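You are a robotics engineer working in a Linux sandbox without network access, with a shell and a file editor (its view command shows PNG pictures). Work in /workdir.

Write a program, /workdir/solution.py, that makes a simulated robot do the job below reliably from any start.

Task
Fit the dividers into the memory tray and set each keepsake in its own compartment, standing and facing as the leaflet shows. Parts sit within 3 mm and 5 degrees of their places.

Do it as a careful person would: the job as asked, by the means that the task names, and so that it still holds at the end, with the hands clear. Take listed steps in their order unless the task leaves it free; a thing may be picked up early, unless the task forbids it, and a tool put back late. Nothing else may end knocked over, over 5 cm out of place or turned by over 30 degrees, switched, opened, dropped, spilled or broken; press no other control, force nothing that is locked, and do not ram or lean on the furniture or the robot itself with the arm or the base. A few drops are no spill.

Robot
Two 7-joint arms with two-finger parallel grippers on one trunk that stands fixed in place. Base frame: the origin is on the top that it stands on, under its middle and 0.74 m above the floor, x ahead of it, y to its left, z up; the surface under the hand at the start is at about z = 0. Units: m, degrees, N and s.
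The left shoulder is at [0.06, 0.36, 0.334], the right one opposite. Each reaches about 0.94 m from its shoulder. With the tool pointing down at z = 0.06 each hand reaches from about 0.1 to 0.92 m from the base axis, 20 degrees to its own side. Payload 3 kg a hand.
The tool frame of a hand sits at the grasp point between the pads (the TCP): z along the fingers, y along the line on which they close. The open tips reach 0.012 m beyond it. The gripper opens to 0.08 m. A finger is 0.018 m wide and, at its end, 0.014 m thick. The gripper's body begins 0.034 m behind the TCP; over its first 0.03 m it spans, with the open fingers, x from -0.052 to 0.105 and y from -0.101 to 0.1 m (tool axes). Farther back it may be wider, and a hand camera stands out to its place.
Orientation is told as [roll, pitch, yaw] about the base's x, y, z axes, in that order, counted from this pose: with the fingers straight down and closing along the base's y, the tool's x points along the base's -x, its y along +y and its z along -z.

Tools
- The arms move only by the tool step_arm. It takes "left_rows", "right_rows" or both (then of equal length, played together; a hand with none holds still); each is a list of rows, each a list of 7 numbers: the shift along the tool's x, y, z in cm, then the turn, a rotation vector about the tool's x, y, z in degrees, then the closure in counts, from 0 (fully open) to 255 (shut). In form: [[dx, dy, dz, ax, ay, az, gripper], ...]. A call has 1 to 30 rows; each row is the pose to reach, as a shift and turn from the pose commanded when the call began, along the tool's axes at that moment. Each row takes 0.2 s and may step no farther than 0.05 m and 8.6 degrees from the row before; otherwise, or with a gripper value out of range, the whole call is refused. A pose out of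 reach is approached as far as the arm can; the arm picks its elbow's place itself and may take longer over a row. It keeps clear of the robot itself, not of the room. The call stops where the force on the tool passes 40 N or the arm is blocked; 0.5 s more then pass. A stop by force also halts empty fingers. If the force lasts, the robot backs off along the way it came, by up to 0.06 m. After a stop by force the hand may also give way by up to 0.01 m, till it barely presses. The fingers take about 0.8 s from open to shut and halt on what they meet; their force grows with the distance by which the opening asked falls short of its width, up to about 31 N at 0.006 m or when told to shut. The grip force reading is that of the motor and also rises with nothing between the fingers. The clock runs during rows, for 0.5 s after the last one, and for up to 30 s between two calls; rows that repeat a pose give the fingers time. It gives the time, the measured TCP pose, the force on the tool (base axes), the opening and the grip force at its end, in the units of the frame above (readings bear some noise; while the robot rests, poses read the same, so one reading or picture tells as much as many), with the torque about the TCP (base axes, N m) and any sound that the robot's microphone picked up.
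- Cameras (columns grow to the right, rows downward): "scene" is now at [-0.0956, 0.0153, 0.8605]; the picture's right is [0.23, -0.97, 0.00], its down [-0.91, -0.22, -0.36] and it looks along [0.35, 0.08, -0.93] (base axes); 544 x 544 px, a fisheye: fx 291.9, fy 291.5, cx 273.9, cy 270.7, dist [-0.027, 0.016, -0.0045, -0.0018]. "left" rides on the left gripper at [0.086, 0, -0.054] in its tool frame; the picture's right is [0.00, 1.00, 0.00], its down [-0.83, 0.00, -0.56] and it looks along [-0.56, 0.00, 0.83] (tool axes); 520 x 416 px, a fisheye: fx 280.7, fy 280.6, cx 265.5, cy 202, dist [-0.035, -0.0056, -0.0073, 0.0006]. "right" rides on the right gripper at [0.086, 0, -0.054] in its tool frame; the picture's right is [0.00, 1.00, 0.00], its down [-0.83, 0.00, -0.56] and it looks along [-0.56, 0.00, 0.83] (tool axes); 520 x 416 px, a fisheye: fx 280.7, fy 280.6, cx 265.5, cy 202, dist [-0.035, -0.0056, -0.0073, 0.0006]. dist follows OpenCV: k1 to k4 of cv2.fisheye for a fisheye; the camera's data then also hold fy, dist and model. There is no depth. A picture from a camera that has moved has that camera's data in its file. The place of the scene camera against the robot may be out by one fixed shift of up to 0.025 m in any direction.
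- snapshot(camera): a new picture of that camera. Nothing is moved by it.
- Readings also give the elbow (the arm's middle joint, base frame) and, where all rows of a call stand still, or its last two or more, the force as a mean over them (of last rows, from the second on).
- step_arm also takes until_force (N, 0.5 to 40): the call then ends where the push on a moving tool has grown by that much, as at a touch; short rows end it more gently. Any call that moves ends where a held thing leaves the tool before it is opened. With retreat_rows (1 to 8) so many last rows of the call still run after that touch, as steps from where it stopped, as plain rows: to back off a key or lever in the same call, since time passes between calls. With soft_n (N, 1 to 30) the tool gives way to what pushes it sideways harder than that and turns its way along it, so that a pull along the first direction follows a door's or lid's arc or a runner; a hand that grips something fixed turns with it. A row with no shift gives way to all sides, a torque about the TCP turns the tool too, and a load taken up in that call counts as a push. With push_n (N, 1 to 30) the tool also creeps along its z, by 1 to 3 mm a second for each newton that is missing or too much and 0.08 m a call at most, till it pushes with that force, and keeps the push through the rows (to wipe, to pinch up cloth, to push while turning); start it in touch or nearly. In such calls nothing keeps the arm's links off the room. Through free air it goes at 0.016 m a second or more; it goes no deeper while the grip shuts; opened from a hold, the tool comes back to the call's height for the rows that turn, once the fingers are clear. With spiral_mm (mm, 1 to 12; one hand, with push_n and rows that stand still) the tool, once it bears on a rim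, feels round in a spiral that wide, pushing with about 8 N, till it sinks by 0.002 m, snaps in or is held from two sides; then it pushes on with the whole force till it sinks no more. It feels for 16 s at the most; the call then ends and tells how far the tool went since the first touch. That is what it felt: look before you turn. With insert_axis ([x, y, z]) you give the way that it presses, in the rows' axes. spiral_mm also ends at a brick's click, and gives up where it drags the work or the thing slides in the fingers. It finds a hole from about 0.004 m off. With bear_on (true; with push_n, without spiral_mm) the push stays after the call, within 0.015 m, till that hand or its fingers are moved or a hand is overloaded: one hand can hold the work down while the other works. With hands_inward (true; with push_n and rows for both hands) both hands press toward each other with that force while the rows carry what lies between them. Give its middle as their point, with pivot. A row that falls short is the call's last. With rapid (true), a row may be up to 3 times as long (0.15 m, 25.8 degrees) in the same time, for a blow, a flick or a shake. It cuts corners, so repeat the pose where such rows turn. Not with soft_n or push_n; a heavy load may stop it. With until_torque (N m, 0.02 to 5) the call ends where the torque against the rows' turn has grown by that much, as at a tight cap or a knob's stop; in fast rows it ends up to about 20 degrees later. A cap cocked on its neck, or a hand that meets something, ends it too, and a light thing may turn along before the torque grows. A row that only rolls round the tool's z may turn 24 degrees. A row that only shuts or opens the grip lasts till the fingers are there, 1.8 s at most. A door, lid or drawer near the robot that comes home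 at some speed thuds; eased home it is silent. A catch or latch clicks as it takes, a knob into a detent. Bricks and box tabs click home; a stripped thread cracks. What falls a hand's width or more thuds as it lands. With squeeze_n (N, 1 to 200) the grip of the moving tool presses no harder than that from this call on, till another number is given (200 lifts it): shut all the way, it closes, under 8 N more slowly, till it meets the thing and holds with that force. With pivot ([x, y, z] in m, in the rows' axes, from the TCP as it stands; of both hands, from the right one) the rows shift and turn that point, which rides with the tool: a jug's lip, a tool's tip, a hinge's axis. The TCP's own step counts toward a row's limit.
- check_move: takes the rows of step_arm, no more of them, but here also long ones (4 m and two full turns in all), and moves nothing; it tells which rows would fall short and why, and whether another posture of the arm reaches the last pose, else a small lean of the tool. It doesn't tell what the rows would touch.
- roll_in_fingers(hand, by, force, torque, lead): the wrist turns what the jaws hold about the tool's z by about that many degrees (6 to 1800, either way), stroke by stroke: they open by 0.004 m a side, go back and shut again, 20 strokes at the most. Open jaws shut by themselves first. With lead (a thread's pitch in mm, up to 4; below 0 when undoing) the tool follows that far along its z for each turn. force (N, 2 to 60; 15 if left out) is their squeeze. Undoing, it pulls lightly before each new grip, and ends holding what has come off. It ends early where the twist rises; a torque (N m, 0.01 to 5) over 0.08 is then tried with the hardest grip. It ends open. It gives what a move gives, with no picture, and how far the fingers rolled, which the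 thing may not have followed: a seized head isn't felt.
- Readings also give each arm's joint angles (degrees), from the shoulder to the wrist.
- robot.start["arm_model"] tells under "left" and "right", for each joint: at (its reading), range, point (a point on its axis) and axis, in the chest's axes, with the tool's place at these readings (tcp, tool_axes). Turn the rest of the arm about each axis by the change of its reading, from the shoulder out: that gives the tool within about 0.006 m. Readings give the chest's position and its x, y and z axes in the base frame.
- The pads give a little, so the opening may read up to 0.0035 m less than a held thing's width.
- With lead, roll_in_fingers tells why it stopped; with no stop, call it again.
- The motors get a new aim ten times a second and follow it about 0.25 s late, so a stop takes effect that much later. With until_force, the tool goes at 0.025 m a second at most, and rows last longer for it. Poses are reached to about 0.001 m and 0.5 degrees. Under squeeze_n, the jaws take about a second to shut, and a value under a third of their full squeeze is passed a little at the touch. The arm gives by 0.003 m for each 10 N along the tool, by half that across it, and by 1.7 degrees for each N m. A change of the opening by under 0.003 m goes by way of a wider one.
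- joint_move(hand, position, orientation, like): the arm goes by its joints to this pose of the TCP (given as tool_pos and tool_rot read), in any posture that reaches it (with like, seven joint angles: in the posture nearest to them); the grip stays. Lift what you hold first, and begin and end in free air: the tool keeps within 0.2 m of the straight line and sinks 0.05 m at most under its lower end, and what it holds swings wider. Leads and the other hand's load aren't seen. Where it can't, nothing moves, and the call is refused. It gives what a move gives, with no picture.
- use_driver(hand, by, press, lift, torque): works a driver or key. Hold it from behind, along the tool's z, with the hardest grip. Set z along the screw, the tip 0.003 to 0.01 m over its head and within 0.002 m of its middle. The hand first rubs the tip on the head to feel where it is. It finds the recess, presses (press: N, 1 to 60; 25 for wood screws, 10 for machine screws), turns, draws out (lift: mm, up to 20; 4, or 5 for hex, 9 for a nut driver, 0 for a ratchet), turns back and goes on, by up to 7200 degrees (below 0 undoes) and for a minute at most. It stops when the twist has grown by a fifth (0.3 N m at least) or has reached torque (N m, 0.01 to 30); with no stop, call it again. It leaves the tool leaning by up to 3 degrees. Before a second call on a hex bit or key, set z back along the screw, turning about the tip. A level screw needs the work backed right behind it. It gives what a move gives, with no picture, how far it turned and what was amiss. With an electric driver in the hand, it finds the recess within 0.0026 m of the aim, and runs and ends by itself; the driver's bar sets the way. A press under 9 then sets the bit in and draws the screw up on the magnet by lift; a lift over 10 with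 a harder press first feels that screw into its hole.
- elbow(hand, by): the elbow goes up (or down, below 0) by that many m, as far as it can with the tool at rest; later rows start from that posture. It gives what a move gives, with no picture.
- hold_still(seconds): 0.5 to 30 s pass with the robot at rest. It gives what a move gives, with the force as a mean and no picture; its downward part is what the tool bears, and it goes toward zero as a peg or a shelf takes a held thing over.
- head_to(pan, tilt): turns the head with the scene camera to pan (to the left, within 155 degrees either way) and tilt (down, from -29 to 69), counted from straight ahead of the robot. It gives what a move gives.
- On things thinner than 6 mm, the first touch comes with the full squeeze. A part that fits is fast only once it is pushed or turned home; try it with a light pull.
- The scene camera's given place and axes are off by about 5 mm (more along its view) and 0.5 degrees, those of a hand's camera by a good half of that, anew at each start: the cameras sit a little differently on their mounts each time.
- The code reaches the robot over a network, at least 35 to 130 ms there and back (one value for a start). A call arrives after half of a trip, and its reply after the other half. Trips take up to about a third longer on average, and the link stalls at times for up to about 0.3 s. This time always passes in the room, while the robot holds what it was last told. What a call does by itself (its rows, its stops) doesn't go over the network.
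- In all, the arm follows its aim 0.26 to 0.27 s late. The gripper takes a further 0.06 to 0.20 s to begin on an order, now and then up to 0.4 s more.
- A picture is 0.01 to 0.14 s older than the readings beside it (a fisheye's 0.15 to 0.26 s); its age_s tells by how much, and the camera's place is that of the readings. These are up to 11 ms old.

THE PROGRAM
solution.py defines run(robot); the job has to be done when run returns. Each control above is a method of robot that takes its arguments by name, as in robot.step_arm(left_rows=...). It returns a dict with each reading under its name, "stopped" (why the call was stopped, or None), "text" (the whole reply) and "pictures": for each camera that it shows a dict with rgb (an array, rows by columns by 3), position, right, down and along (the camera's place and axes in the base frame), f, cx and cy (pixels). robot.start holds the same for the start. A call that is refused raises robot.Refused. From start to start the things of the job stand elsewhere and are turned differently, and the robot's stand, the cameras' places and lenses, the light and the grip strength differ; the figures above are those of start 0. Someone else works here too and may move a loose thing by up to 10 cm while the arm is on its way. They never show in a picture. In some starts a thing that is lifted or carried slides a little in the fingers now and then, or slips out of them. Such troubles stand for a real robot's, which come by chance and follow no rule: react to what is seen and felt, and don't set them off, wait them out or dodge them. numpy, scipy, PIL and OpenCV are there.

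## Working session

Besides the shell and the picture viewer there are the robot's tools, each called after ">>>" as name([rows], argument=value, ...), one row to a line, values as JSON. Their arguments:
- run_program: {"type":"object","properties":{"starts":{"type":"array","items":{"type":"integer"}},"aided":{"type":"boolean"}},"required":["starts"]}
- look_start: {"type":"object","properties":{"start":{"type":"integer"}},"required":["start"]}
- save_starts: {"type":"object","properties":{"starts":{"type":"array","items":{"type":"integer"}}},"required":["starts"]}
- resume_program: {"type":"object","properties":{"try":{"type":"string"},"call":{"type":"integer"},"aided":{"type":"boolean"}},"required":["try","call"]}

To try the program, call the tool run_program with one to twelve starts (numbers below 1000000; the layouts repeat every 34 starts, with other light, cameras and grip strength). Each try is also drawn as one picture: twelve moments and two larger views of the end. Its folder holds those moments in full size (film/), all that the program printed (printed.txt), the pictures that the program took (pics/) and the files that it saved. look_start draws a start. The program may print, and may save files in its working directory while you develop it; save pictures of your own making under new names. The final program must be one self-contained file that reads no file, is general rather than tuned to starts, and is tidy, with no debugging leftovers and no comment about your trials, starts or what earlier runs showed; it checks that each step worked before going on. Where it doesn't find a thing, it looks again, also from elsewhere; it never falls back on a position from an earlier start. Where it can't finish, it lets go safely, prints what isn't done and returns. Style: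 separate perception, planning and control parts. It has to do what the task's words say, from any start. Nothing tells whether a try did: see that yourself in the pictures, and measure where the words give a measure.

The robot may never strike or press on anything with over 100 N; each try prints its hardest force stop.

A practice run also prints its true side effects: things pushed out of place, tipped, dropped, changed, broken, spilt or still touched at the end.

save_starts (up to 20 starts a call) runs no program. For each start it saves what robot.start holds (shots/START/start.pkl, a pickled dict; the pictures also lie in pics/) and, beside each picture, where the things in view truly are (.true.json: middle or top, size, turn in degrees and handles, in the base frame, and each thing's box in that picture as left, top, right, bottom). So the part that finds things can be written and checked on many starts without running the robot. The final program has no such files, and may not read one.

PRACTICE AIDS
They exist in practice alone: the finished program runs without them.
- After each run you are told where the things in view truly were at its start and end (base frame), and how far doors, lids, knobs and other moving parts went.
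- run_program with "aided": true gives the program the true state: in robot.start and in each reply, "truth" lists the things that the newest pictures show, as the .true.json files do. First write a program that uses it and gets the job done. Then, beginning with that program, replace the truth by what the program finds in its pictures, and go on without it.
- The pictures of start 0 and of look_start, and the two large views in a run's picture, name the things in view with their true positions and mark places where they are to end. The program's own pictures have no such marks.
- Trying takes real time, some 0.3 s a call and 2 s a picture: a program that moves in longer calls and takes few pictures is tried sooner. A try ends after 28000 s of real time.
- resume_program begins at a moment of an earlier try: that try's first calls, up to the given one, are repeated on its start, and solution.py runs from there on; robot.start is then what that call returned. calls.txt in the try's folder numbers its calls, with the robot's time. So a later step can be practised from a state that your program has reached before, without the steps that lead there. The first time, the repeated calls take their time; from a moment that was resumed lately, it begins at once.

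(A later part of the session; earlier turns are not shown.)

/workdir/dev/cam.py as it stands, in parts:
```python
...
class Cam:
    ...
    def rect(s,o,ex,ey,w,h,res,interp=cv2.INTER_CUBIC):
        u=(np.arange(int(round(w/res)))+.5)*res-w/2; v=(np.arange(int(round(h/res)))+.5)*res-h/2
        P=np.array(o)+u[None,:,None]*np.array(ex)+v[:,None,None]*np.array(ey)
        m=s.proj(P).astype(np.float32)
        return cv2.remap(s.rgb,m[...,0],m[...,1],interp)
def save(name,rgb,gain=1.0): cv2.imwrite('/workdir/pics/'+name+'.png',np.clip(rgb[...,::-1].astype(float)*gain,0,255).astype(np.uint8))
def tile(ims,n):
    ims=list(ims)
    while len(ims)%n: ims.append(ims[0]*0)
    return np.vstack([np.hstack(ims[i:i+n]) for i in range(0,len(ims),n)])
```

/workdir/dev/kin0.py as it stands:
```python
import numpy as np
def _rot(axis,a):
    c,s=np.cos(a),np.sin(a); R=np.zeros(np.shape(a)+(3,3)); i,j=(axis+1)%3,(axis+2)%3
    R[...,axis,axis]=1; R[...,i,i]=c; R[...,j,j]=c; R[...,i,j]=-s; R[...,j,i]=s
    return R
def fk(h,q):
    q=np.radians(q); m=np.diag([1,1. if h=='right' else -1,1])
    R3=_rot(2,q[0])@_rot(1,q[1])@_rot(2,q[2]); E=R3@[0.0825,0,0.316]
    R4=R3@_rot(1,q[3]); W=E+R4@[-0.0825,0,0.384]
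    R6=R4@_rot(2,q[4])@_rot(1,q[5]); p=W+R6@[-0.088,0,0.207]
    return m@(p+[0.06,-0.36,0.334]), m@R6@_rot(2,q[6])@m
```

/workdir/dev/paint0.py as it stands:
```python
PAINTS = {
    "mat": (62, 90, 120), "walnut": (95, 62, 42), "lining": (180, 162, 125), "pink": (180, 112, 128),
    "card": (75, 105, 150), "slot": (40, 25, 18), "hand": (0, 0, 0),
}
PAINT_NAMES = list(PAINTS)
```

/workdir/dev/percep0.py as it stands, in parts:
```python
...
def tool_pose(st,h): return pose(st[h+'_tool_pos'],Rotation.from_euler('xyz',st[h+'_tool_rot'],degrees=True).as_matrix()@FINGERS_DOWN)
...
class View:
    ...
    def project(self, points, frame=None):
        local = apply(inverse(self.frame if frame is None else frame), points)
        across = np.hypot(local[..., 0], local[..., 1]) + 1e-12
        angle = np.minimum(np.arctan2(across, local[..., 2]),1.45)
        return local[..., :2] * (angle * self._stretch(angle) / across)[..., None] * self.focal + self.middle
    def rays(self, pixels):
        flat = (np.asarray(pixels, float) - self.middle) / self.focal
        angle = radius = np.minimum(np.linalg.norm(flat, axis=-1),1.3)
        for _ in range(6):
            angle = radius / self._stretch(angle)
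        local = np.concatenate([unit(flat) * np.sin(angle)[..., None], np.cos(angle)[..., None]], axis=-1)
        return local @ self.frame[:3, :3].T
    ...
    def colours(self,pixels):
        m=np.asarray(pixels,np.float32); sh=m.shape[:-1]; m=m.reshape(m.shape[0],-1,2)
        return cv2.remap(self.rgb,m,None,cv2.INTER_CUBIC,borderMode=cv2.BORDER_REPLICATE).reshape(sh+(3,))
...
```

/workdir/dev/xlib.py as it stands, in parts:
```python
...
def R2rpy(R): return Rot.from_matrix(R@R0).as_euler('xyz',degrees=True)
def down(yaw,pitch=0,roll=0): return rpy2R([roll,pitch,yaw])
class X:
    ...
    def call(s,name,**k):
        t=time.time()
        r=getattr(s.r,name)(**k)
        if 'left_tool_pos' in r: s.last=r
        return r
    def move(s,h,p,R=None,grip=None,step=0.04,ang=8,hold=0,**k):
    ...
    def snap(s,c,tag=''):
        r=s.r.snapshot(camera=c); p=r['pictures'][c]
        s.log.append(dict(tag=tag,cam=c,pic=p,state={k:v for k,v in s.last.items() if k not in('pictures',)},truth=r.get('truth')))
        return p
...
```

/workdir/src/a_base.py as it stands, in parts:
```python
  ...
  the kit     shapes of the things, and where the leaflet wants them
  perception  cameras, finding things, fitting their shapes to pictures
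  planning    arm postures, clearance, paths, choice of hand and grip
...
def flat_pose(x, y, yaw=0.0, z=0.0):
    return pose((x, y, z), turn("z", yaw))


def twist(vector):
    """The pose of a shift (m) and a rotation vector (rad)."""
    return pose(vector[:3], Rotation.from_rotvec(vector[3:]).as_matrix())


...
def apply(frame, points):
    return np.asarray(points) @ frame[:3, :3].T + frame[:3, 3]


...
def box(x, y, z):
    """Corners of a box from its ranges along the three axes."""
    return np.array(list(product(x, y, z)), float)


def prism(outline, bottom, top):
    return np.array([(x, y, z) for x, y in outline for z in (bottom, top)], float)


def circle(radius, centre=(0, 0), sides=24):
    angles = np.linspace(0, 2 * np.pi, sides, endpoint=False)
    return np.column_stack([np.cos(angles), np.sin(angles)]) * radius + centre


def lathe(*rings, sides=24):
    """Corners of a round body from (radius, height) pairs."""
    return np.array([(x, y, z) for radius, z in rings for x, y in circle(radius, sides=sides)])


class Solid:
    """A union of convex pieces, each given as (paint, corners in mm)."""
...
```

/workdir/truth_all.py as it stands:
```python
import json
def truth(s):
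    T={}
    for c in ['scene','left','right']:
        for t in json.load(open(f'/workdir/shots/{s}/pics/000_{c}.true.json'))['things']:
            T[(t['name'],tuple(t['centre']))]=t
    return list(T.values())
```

```bash
cd /workdir; python3 -c "
import sys; sys.path.insert(0,'dev')
from cam import *
L=pickle.load(open('runs/005_start0/log.pkl','rb')); L4=pickle.load(open('runs/004_start0/log.pkl','rb'))
def grid(im,res,step=0.05):
    im=im.copy(); h,w=im.shape[:2]; k=int(round(step/res))
    im[::k,::3]=(255,255,0); im[::3,(w//2)%k::k]=(255,255,0); return im
a=grid(Cam(L[7]['pic']).rect([0,0,0.15],[0,1,0],[0,0,-1],0.3,0.4,0.000625),0.000625)
b=grid(Cam(L[8]['pic']).rect([0,0,0.15],[-1,0,0],[0,0,-1],0.3,0.4,0.000625),0.000625)
c=grid(Cam(L4[17]['pic']).rect([0,0,0.09],[0,-1,0],[-1,0,0],0.3,0.4,0.000625),0.000625)
d=grid(Cam(L[8]['pic']).rect([0.06,0.36,0.15],[-.707,-.707,0],[0,0,-1],0.4,0.4,0.000625),0.000625)
print(L[7]['pic']['position'],L[8]['pic']['position'],L4[17]['pic']['position'])
save('m',np.hstack([a,b,c,d]),1.3)
"
```

```text
[0.4501 0.0015 0.1936] [0.4125 0.0232 0.278 ] [ 0.12   -0.013   0.2425]
```

View /workdir/pics/m.png

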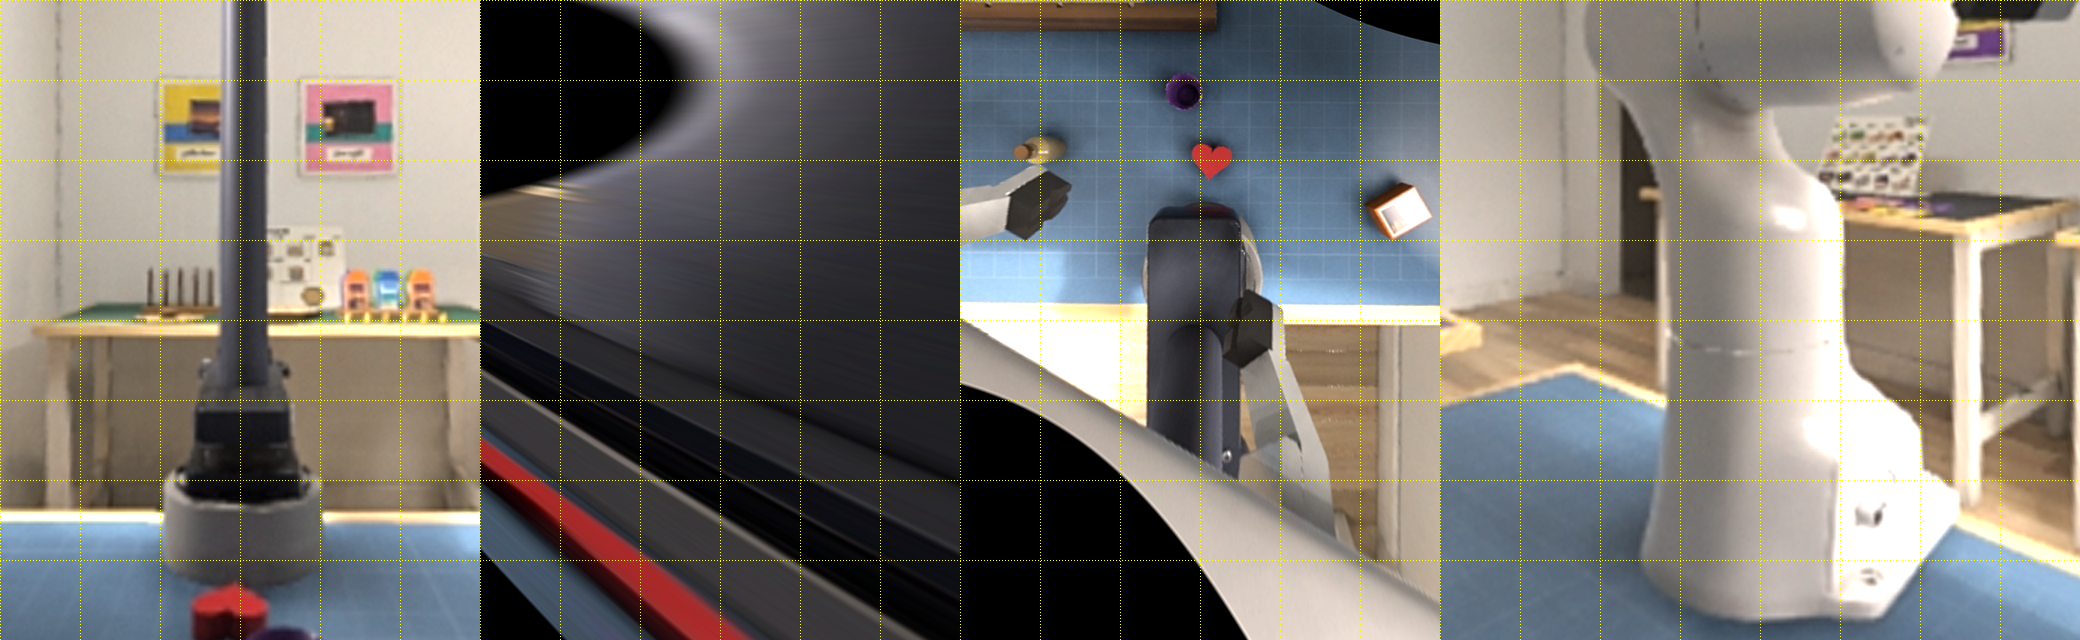

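```bash
cd /workdir; cat > dev/t_shape.py <<'E'
import pickle,sys,time
for f in ('src/a_base.py','dev/paint0.py','dev/percep0.py'): exec(open(f).read())
sys.path.insert(0,'dev'); from cam import save,tile
L=pickle.load(open('runs/004_start0/log.pkl','rb'))
E_={'right':twist(np.array([-1.32,-3.13,-2.92,-4.19,0.4,0.12])*1e-3),'left':twist(np.array([-1.97,0.15,4.64,0.02,4.6,0.15])*1e-3)}
def V(l): return View(l['pic'],tool_pose(l['state'],l['cam']),0.08,E_[l['cam']])
def rect(v,T,w=0.056,res=0.00014,z=0,vertical=False):
    n=int(round(w/res)); u=(np.arange(n)+.5)*res-w/2
    X,Y=np.meshgrid(u,-u); P=np.stack([X,Y,X*0+z],-1) if not vertical else np.stack([X,X*0+z,Y+0.025],-1)
    im=np.clip(v.colours(v.project(apply(T,P)))*1.5,0,255).astype(np.uint8)
    for k in range(-25,26,5):
        j=int(round((k*1e-3+w/2)/res-.5)); c=(255,0,255) if k==0 else (255,255,255)
        im[j,::5]=c; im[::5,j]=c
    return im
I=[]
I.append(rect(V(L[5]),flat_pose(.510,-.023,32),z=.017))
I.append(rect(V(L[7]),flat_pose(.535,-.155,-66),z=.016))
I.append(rect(V(L[9]),flat_pose(.278,-.289,113),z=.012))
I.append(rect(V(L[11]),flat_pose(.328,-.093,-16),z=.016))
I.append(rect(V(L[18]),flat_pose(.09,-.006,-97),z=.016))
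I.append(rect(V(L[14]),flat_pose(.285,-.197,-138),z=.013,vertical=True))
I.append(rect(V(L[19]),flat_pose(.045,-.185,-150),z=.017))
I.append(rect(V(L[15]),flat_pose(.156,.018,0),z=.027))
L3=pickle.load(open('runs/003_start0/log.pkl','rb'))
I.append(rect(V(L3[10]),flat_pose(.491,.121,-90),z=.0,vertical=True))
L5=pickle.load(open('runs/005_start0/log.pkl','rb'))
I.append(rect(V(L5[7]),flat_pose(.102,.152,66),z=.0,vertical=True))
save('m',tile(I,5))
E
python3 dev/t_shape.py
```

```text
(no output)
```

View /workdir/pics/m.png

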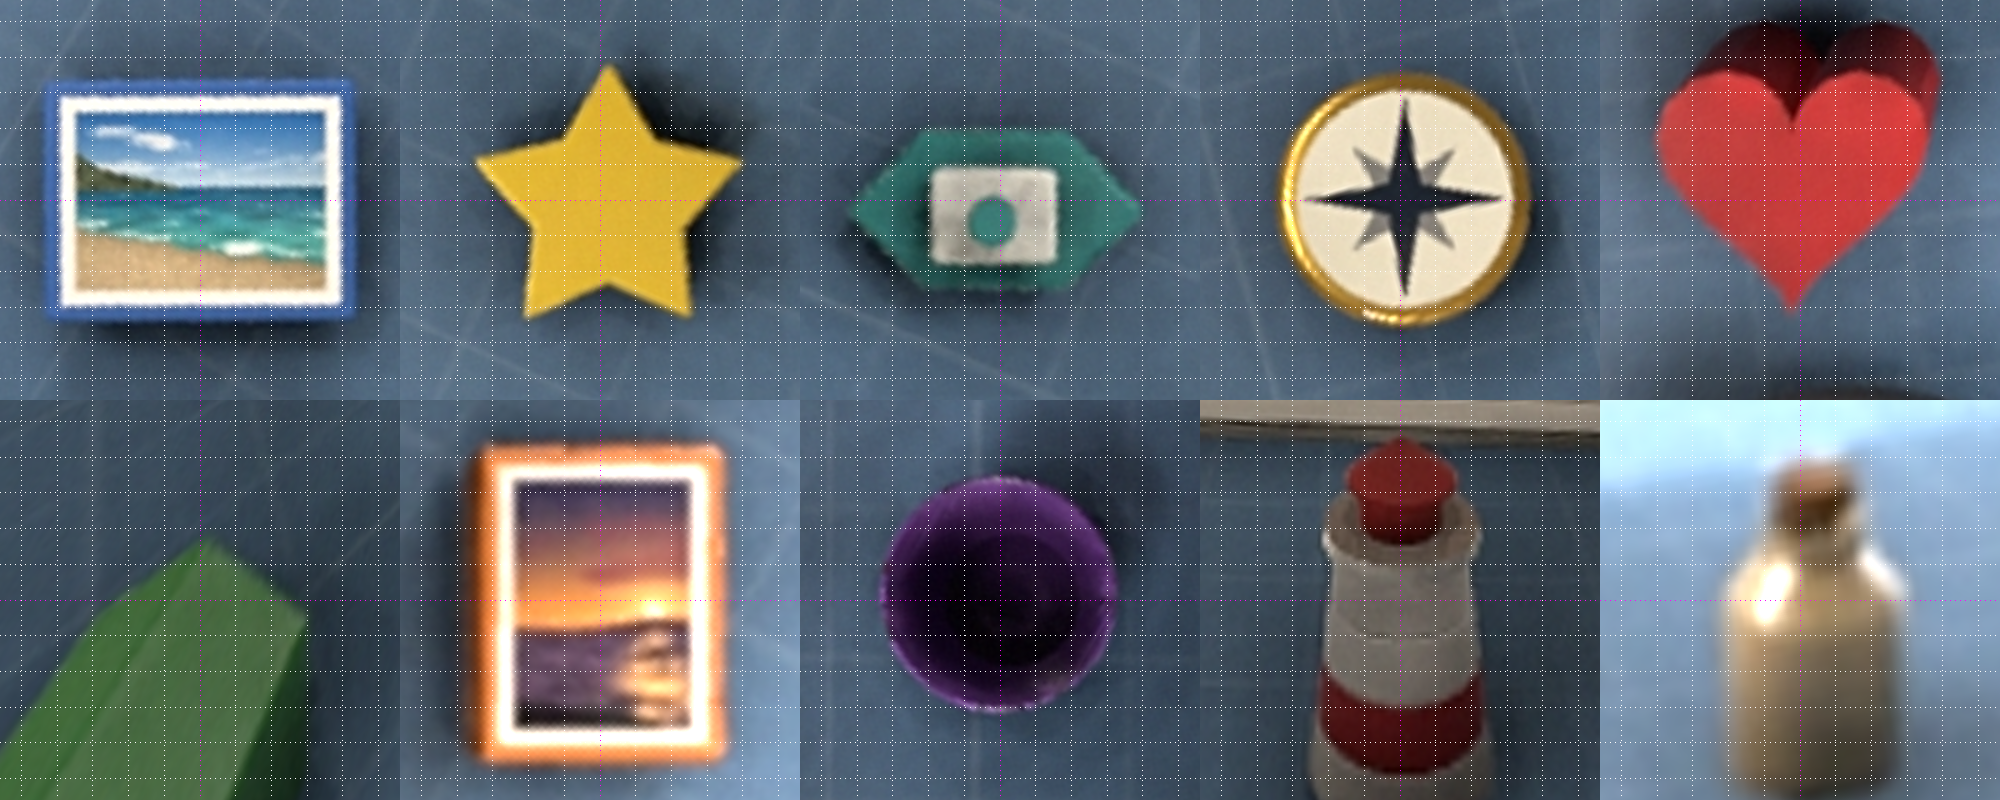

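```bash
cd /workdir; cat > dev/x5.py <<'E'
def run(robot):
    x=X(robot)
    def jm(h,p,R):
        return x.call('joint_move',hand=h,position=list(map(float,p)),orientation=list(map(float,R2rpy(R))))
    def look(h,c,yaw,pitch=-25,zc=0.085):
        R=down(yaw)@Rot.from_euler('y',pitch,degrees=True).as_matrix()
        along=R@np.array([-0.56,0,0.83]); cam=np.array(c)-along*(zc-c[2])/abs(along[2])
        tcp=cam-R@np.array([0.086,0,-0.054])
        try:
            jm(h,tcp+[0,0,0.06],R); r=x.move(h,tcp,R,hold=1); x.snap(h); print(tcp.round(3),r[h+'_tool_pos']); x.move(h,tcp+[0,0,0.06],R)
        except robot.Refused as e: print('refused',e)
    x.call('joint_move',hand='right',position=list(map(float,fk('right',[0,-30,0,90,0,120,0])[0])),orientation=[0,0,0],like=[0,-30,0,90,0,120,0])
    look('left',[.491,.121,.02],0)
    look('left',[.285,-.197,.015],-48)
    look('left',[.285,-.197,.015],-138)
    look('left',[.278,-.289,.015],-157)
    look('left',[.278,-.289,.015],-67)
    look('left',[.156,.018,.015],-130)
    x.move('left',[0.4,0.2,0.2],down(-60))
    x.call('joint_move',hand='left',position=list(map(float,fk('left',[0,-30,0,90,0,120,0])[0])),orientation=[0,0,0],like=[0,-30,0,90,0,120,0])
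    look('right',[.102,.152,.02],130)
    x.save()
E
cat dev/xlib.py dev/kin0.py dev/x5.py > solution.py
cat > dev/t_shape2.py <<'E'
exec(open('dev/t_shape.py').read().split('I=[]')[0])
L=pickle.load(open('runs/007_start0/log.pkl','rb'))
O=[(.491,.121,-90,0),(.285,-.197,-138,-.013),(.285,-.197,-228,-.015),(.278,-.289,113,-.011),(.278,-.289,203,0),(.156,.018,-220,0),(.102,.152,40,0)]
save('m',tile([rect(V(l),flat_pose(*o[:3]),z=o[3],vertical=True,res=0.00011) for l,o in zip(L,O)],4))
E
```

```text
(no output)
```

>>> run_program(starts=[0], aided=true)

```text
start 0: the program ran to its end; ended at 43 s after 31 calls; force stops 0; side effects: none; picture: runs/007_start0/film.png
truly, at the start (base frame, m): memory tray middle [0.322, 0.126, 0.017], turned -90.0 degrees; long divider middle [0.416, 0.465, 0.018], turned -61.0 degrees; long divider middle [0.452, 0.486, 0.018], turned -61.0 degrees; short divider middle [0.306, 0.404, 0.018], turned -61.0 degrees; short divider middle [0.343, 0.424, 0.018], turned -61.0 degrees; short divider middle [0.379, 0.445, 0.018], turned -61.0 degrees; beach photo block middle [0.51, -0.023, 0.009], turned 32.0 degrees; yellow star middle [0.535, -0.155, 0.008], turned -66.0 degrees; toy lighthouse middle [0.491, 0.121, 0.023], turned 137.0 degrees; toy boat middle [0.278, -0.289, 0.015], turned 113.0 degrees; brass compass middle [0.328, -0.093, 0.008], turned -16.0 degrees; toy beach hut middle [0.285, -0.197, 0.017], turned -138.0 degrees; sand bottle middle [0.102, 0.152, 0.021], turned -15.0 degrees; sunset photo block middle [0.045, -0.185, 0.009], turned -150.0 degrees; toy pail middle [0.156, 0.018, 0.014], turned -79.0 degrees; tray leaflet middle [0.675, 0.107, 0.133], turned -94.0 degrees
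truly, at the end (base frame, m): memory tray middle [0.322, 0.126, 0.017], turned -90.0 degrees; long divider middle [0.416, 0.465, 0.018], turned -61.0 degrees; long divider middle [0.452, 0.486, 0.018], turned -61.0 degrees; short divider middle [0.306, 0.404, 0.018], turned -61.0 degrees; short divider middle [0.343, 0.424, 0.018], turned -61.0 degrees; short divider middle [0.379, 0.445, 0.018], turned -61.0 degrees; beach photo block middle [0.51, -0.023, 0.009], turned 32.0 degrees; yellow star middle [0.535, -0.155, 0.008], turned -66.0 degrees; toy lighthouse middle [0.491, 0.121, 0.023], turned 137.0 degrees; toy boat middle [0.278, -0.289, 0.015], turned 113.0 degrees; brass compass middle [0.328, -0.093, 0.008], turned -16.0 degrees; heart keepsake middle [0.09, -0.006, 0.008], turned -97.0 degrees; toy beach hut middle [0.285, -0.197, 0.017], turned -138.0 degrees; sand bottle middle [0.102, 0.152, 0.021], turned -15.0 degrees; sunset photo block middle [0.045, -0.185, 0.009], turned -150.0 degrees; toy pail middle [0.156, 0.018, 0.014], turned -79.0 degrees
[0.484 0.121 0.072] [0.484, 0.1212, 0.0717]
[ 0.274 -0.185  0.072] [0.2744, -0.1847, 0.0734]
[ 0.297 -0.186  0.072] [0.2955, -0.1872, 0.0726]
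[ 0.293 -0.283  0.072] [0.2925, -0.2834, 0.0712]
[ 0.272 -0.274  0.072] [0.2712, -0.2738, 0.0731]
[0.166 0.03  0.072] [0.1654, 0.0295, 0.0722]
[0.107 0.146 0.072] [0.1072, 0.1453, 0.073]
```

```bash
cd /workdir; python3 dev/t_shape2.py
```

```text
(no output)
```

View /workdir/pics/m.png

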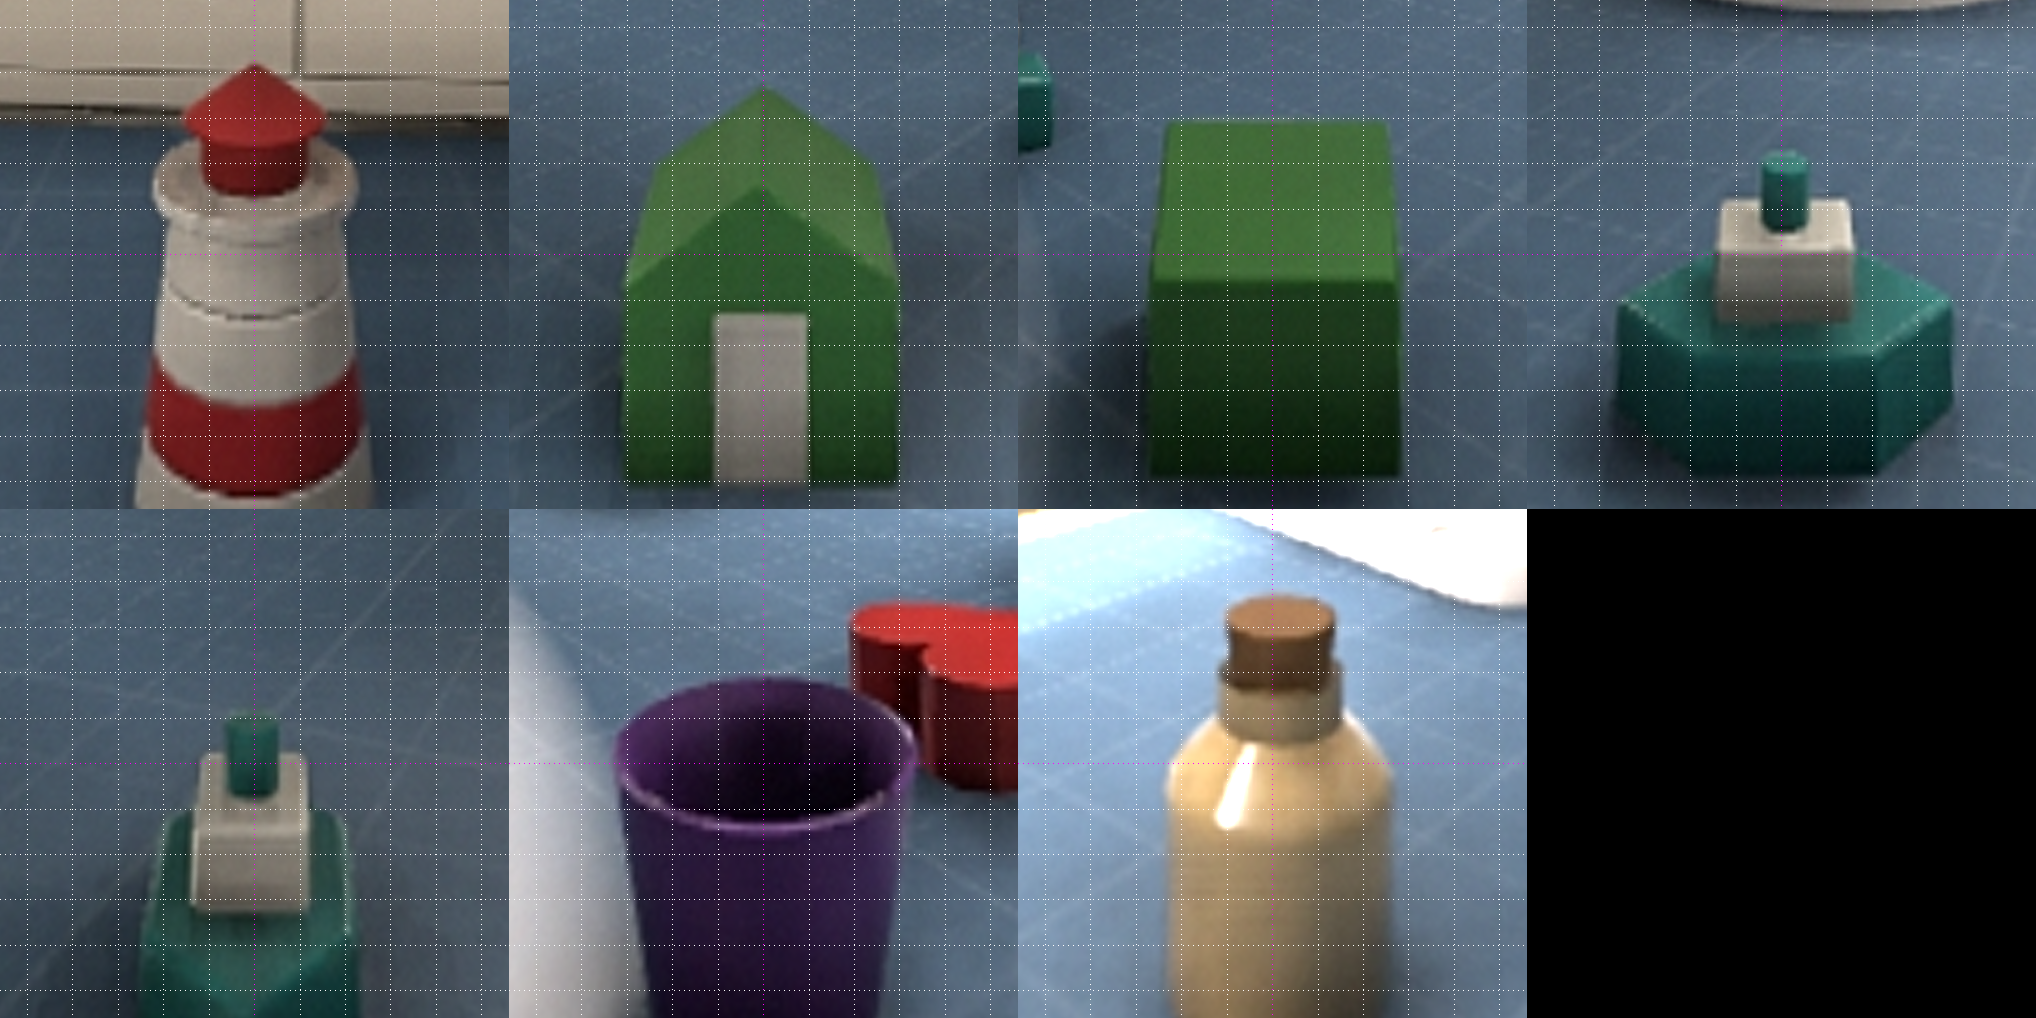

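```bash
cd /workdir && cat > src/b_kit.py <<'E'
# ======================================================================================
# The kit
# ======================================================================================

# Colours of upward faces as a camera without a colour cast sees them beside the mat.
PAINTS = {
    "mat": (62, 90, 120), "walnut": (98, 66, 48), "lining": (180, 165, 132), "slot": (34, 23, 17),
    "pink": (180, 115, 135), "card": (72, 105, 160), "beech": (175, 142, 100), "oak": (112, 78, 50),
    "paper": (165, 160, 155), "white": (200, 197, 190), "navy": (40, 75, 150), "sky": (105, 145, 185),
    "sea": (65, 135, 140), "sand": (190, 165, 130), "orange": (190, 100, 50), "dusk": (85, 60, 80),
    "glow": (205, 125, 70), "yellow": (200, 165, 40), "red": (175, 40, 38), "teal": (35, 110, 105),
    "green": (65, 125, 55), "purple": (62, 28, 90), "brass": (150, 115, 35), "needle": (30, 32, 45),
    "glass": (170, 145, 105), "cork": (140, 95, 60), "hidden": (0, 0, 0),
}
PAINT_NAMES = list(PAINTS)
MAT, HIDDEN = PAINT_NAMES.index("mat"), PAINT_NAMES.index("hidden")

PITCH = 62          # from one compartment to the next, mm
FLOOR, RIM = 10, 34  # heights of the tray's floor and of its rim and fitted dividers, mm
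SLOT_WIDTH, SLOT_DEPTH = 4.8, 4.6
GROOVES = (-84, -42, 0, 42, 84)   # across the holder, mm
GROOVE_FLOOR = 6


def print_on(paint, outline, height, layer=1):
    """A flat print on a top face."""
    return paint, prism(outline, height - 0.5, height + 0.03 * layer)


def rectangle(x, y):
    return list(product(x, y))


def tray_solid(slots):
    half, deep = SLOT_WIDTH / 2, SLOT_DEPTH
    pieces = [("lining", box((-122, 122), (-91, 91), (0, FLOOR))),
              print_on("pink", rectangle((-58, -4), (35, 89)), FLOOR),
              print_on("card", rectangle((66, 120), (-89, -35)), FLOOR)]
    for s in (-1, 1):
        pieces += [("walnut", box((-135, 135), (91 * s, 104 * s), (0, RIM))),
                   ("walnut", box((122 * s, 135 * s), (-91, 91), (0, RIM)))]
        if slots:
            pieces += [("slot", box((x - half, x + half), (90.97 * s, (91 + deep) * s), (FLOOR, RIM + 0.03)))
                       for x in (-PITCH, 0, PITCH)]
            pieces += [("slot", box((121.97 * s, (122 + deep) * s), (y - half, y + half), (FLOOR, RIM + 0.03)))
                       for y in (-PITCH / 2, PITCH / 2)]
    return Solid(*pieces, spacing=3)


def divider_solid(length, notches, whole, notched):
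    """A strip that is whole over one range of heights and notched over the other."""
    ends = [-length / 2, *(x + side for x in notches for side in (-2.4, 2.4)), length / 2]
    teeth = [("beech", box(ends[i:i + 2], (-2, 2), notched)) for i in range(0, len(ends), 2)]
    return Solid(("beech", box((-length / 2, length / 2), (-2, 2), whole)), *teeth, spacing=2)


def holder_solid():
    ridges = [("oak", box((-60, 60), (y + 2.5 * s, y + 9 * s), (GROOVE_FLOOR, 15)))
              for y in GROOVES for s in (-1, 1)]
    return Solid(("oak", box((-60, 60), (-100, 100), (0, GROOVE_FLOOR))), *ridges, spacing=4)


def photo_solid(frame_paint, x, y, bands):
    """A framed photo of half sizes x and y; bands are (paint, lower edge, upper edge)."""
    return Solid((frame_paint, box((-x, x), (-y, y), (0, 16.5))),
                 print_on("white", rectangle((2 - x, x - 2), (2 - y, y - 2)), 16.5),
                 *(print_on(paint, rectangle((4.5 - x, x - 4.5), edges), 16.5, 2) for paint, *edges in bands))


def pointed(paint, angles, tip, root, spread, bottom, top):
    """Kites from the middle outward, such as the points of a star."""
    def at(radius, angle):
        return radius * np.cos(np.radians(angle)), radius * np.sin(np.radians(angle))
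    return [(paint, prism([(0, 0), at(root, a - spread), at(tip, a), at(root, a + spread)], bottom, top))
            for a in angles]


HALF_HEART = [(0, -15.5), (4.5, -10.3), (13.5, -2.5), (17.3, 2.5), (19, 8), (17.8, 13), (14.3, 16.3),
              (9, 17.4), (4, 15.5), (0, 10)]

TRAY = tray_solid(slots=True)
HOLDER = holder_solid()
LEAFLET = Solid(("paper", np.vstack([box((-210, 210), (-96, 96), (0,)), box((-210, 210), (38, 42), (265,))])),
                spacing=10)
LONG_DIVIDER = divider_solid(252, (-PITCH, 0, PITCH), whole=(0, 12), notched=(12, 24))
SHORT_DIVIDER = divider_solid(190, (-PITCH / 2, PITCH / 2), whole=(12, 24), notched=(0, 12))
BEACH_PHOTO = photo_solid("navy", 22, 17, [("sand", -12.5, -7), ("sea", -7, 2), ("sky", 2, 12.5)])
SUNSET_PHOTO = photo_solid("orange", 17, 22, [("dusk", -17.5, -3), ("glow", -3, 9), ("dusk", 9, 17.5)])
STAR = Solid(*pointed("yellow", range(90, 450, 72), 20, 10.8, 36, 0, 16))
HEART = Solid(*(("red", prism([(s * x, y) for x, y in HALF_HEART], 0, 16)) for s in (-1, 1)))
COMPASS = Solid(("brass", lathe((18, 0), (18, 14.5), (16.7, 16))), print_on("white", circle(15.2), 16),
                *pointed("needle", range(0, 360, 90), 14.3, 3.3, 45, 15.5, 16.06))
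BOAT = Solid(("teal", prism([(-21, 0), (21, 0), *rectangle((-10, 10), (-11, 11))], 0, 13)),
             ("white", box((-8, 8), (-6, 6), (13, 22))), ("teal", lathe((3, 22), (3, 30), sides=10)))
HUT = Solid(("green", np.vstack([box((-15, 15), (-13.8, 13.8), (0, 22)), box((0,), (-13.8, 13.8), (33,))])),
            ("white", box((-5, 5), (-14, 14), (0, 18))))
PAIL = Solid(("purple", lathe((12.3, 0), (16.5, 27))))
BOTTLE = Solid(("glass", lathe((12.3, 0), (12.3, 23.5), (6.8, 30.5))),
               ("glass", lathe((6.6, 30.5), (6.6, 35.5), sides=16)),
               ("cork", lathe((5.5, 35.5), (5.8, 41), sides=16)))
LIGHTHOUSE = Solid(("white", lathe((13, 0), (12.3, 7), sides=16)), ("red", lathe((12.3, 7), (11.4, 15), sides=16)),
                   ("white", lathe((11.4, 15), (9.7, 31), sides=16)), ("white", lathe((11, 31), (11, 33), sides=16)),
                   ("red", lathe((5.5, 33), (5.5, 40), sides=12)), ("red", lathe((7.5, 40), (0.2, 46), sides=12)))


E
python3 - <<'E'
import re
s=open('/workdir/src/a_base.py').read()
print(len(s))
E
cat > dev/t_paint.py <<'E'
import pickle,sys,time
for f in ('src/a_base.py','src/b_kit.py'): exec(open(f).read())
exec(open('dev/percep0.py').read().replace('"hand"','"hidden"').replace("'hand'","'hidden'"))
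sys.path.insert(0,'dev'); from cam import save,tile
from truth_all import truth
SH={'memory tray':TRAY,'long divider':LONG_DIVIDER,'short divider':SHORT_DIVIDER,'beach photo block':BEACH_PHOTO,'yellow star':STAR,'toy lighthouse':LIGHTHOUSE,'toy boat':BOAT,'brass compass':COMPASS,'toy beach hut':HUT,'sand bottle':BOTTLE,'sunset photo block':SUNSET_PHOTO,'toy pail':PAIL,'heart keepsake':HEART,'tray leaflet':LEAFLET,'divider holder':HOLDER}
for s in range(0,40,2):
    d=pickle.load(open(f'shots/{s}/start.pkl','rb')); out=[]
    for c in ('scene','left','right'):
        rgb=d['pictures'][c]['rgb'].reshape(-1,3).astype(float)
        m=(rgb[:,2]>1.35*rgb[:,0])&(rgb[:,1]>1.12*rgb[:,0])&(rgb[:,2]>1.1*rgb[:,1])&(rgb[:,2]>30)
        q=rgb[m]; out.append(f'{c} {m.mean():.2f} {np.median(q,0)} r/g {np.median(q[:,0]/q[:,1]):.2f} b/g {np.median(q[:,2]/q[:,1]):.2f}')
    v=View(d['pictures']['scene']); rgb=v.rgb
    m=((rgb[...,2]>1.35*rgb[...,0])&(rgb[...,1]>1.12*rgb[...,0])&(rgb[...,2]>1.1*rgb[...,1])&(rgb[...,2]>30))
    m=ndimage.binary_opening(m,iterations=2); lab,n=ndimage.label(m); m=lab==np.bincount(lab.ravel())[1:].argmax()+1
    px=np.argwhere(m)[:,::-1]; r=v.rays(px); P=v.frame[:3,3]-r*(v.frame[2,3]/r[:,2:])
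    print(s,' | '.join(out),P.min(0)[:2].round(2),P.max(0)[:2].round(2),round(cv2.minAreaRect(P[:,:2].astype(np.float32))[2],1))
E
PYTHONPATH=. python3 dev/t_paint.py
```

```text
6477Traceback (most recent call last):
  File "/workdir/dev/t_paint.py", line 2, in <module>
    for f in ('src/a_base.py','src/b_kit.py'): exec(open(f).read())
                                               ~~~~^^^^^^^^^^^^^^^^
  File "<string>", line 17, in <module>
ModuleNotFoundError: No module named 'cv2'
```

```bash
cd /workdir && cp truth_all.py dev/ && python3 dev/t_paint.py
```

```text
0 scene 0.13 [48. 61. 71.] r/g 0.80 b/g 1.16 | left 0.34 [57. 71. 84.] r/g 0.80 b/g 1.18 | right 0.43 [49. 63. 76.] r/g 0.78 b/g 1.20 [-0.05 -0.51] [0.79 0.75] 89.7
2 scene 0.14 [ 62.  82. 102.] r/g 0.76 b/g 1.24 | left 0.28 [46. 61. 77.] r/g 0.75 b/g 1.26 | right 0.35 [47. 62. 76.] r/g 0.76 b/g 1.23 [-0.06 -0.43] [0.78 0.84] 0.1
4 scene 0.15 [ 62.  82. 107.] r/g 0.77 b/g 1.31 | left 0.39 [56. 73. 95.] r/g 0.77 b/g 1.31 | right 0.31 [ 57.  77. 100.] r/g 0.75 b/g 1.29 [-0.05 -0.42] [0.81 0.88] 89.8
6 scene 0.13 [64. 79. 94.] r/g 0.80 b/g 1.18 | left 0.40 [ 81. 106. 129.] r/g 0.77 b/g 1.22 | right 0.38 [59. 73. 88.] r/g 0.80 b/g 1.19 [-0.05 -0.42] [0.79 0.84] 89.8
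8 scene 0.15 [ 70.  91. 112.] r/g 0.77 b/g 1.23 | left 0.24 [ 66.  85. 109.] r/g 0.77 b/g 1.27 | right 0.42 [49. 68. 88.] r/g 0.72 b/g 1.28 [-0.05 -0.64] [0.8  0.64] 0.1
10 scene 0.14 [67. 81. 99.] r/g 0.82 b/g 1.21 | left 0.33 [49. 64. 79.] r/g 0.77 b/g 1.25 | right 0.34 [45. 61. 78.] r/g 0.74 b/g 1.28 [-0.05 -0.7 ] [0.79 0.56] 89.4
12 scene 0.15 [ 66.  88. 111.] r/g 0.75 b/g 1.26 | left 0.35 [58. 74. 94.] r/g 0.78 b/g 1.26 | right 0.30 [60. 78. 98.] r/g 0.77 b/g 1.25 [-0.05 -0.43] [0.78 0.83] 0.1
14 scene 0.15 [ 68.  89. 108.] r/g 0.77 b/g 1.21 | left 0.27 [ 75.  98. 118.] r/g 0.76 b/g 1.20 | right 0.32 [61. 76. 96.] r/g 0.79 b/g 1.26 [-0.06 -0.51] [0.78 0.74] 89.3
16 scene 0.13 [ 71.  90. 111.] r/g 0.80 b/g 1.22 | left 0.28 [ 72.  89. 109.] r/g 0.81 b/g 1.23 | right 0.44 [ 75.  97. 119.] r/g 0.78 b/g 1.23 [-0.09 -0.89] [0.75 0.38] 0.3
18 scene 0.15 [ 62.  82. 105.] r/g 0.76 b/g 1.27 | left 0.33 [50. 69. 92.] r/g 0.72 b/g 1.32 | right 0.39 [52. 73. 93.] r/g 0.72 b/g 1.27 [-0.05 -0.62] [0.78 0.63] 0.1
20 scene 0.15 [ 65.  88. 118.] r/g 0.74 b/g 1.33 | left 0.26 [ 72.  90. 114.] r/g 0.80 b/g 1.26 | right 0.45 [ 69.  93. 122.] r/g 0.74 b/g 1.30 [-0.05 -0.47] [0.79 0.8 ] 0.2
22 scene 0.14 [60. 78. 94.] r/g 0.77 b/g 1.20 | left 0.20 [52. 67. 79.] r/g 0.77 b/g 1.19 | right 0.36 [51. 66. 80.] r/g 0.77 b/g 1.21 [-0.04 -0.62] [0.82 0.66] 89.4
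24 scene 0.15 [ 70.  95. 124.] r/g 0.74 b/g 1.29 | left 0.34 [ 60.  84. 115.] r/g 0.71 b/g 1.36 | right 0.28 [ 73.  97. 127.] r/g 0.76 b/g 1.30 [-0.04 -0.52] [0.8  0.73] 0.6
26 scene 0.14 [59. 76. 94.] r/g 0.78 b/g 1.24 | left 0.25 [62. 78. 95.] r/g 0.79 b/g 1.22 | right 0.43 [ 57.  77. 100.] r/g 0.74 b/g 1.31 [-0.04 -0.62] [0.8  0.65] 0.5
28 scene 0.15 [ 55.  75. 102.] r/g 0.73 b/g 1.36 | left 0.25 [54. 72. 96.] r/g 0.75 b/g 1.34 | right 0.33 [48. 69. 98.] r/g 0.70 b/g 1.41 [-0.05 -0.51] [0.79 0.76] 89.9
30 scene 0.15 [60. 78. 96.] r/g 0.78 b/g 1.23 | left 0.32 [ 67.  83. 101.] r/g 0.81 b/g 1.20 | right 0.34 [57. 73. 90.] r/g 0.78 b/g 1.23 [-0.06 -0.53] [0.79 0.75] 0.0
32 scene 0.14 [ 66.  90. 116.] r/g 0.74 b/g 1.28 | left 0.37 [ 59.  79. 101.] r/g 0.75 b/g 1.28 | right 0.39 [57. 77. 99.] r/g 0.74 b/g 1.29 [-0.04 -0.84] [0.81 0.44] 0.1
34 scene 0.15 [ 70.  91. 119.] r/g 0.77 b/g 1.30 | left 0.38 [ 62.  83. 110.] r/g 0.75 b/g 1.33 | right 0.30 [52. 67. 89.] r/g 0.77 b/g 1.32 [-0.06 -0.52] [0.78 0.74] 0.1
36 scene 0.14 [59. 77. 96.] r/g 0.77 b/g 1.23 | left 0.29 [57. 75. 92.] r/g 0.77 b/g 1.24 | right 0.36 [46. 59. 71.] r/g 0.79 b/g 1.20 [-0.06 -0.41] [0.78 0.85] 89.9
38 scene 0.05 [62. 75. 85.] r/g 0.82 b/g 1.13 | left 0.21 [109. 132. 150.] r/g 0.83 b/g 1.14 | right 0.12 [54. 67. 76.] r/g 0.80 b/g 1.12 [ 0.17 -0.43] [ 0.81 -0.1 ] 89.9
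```

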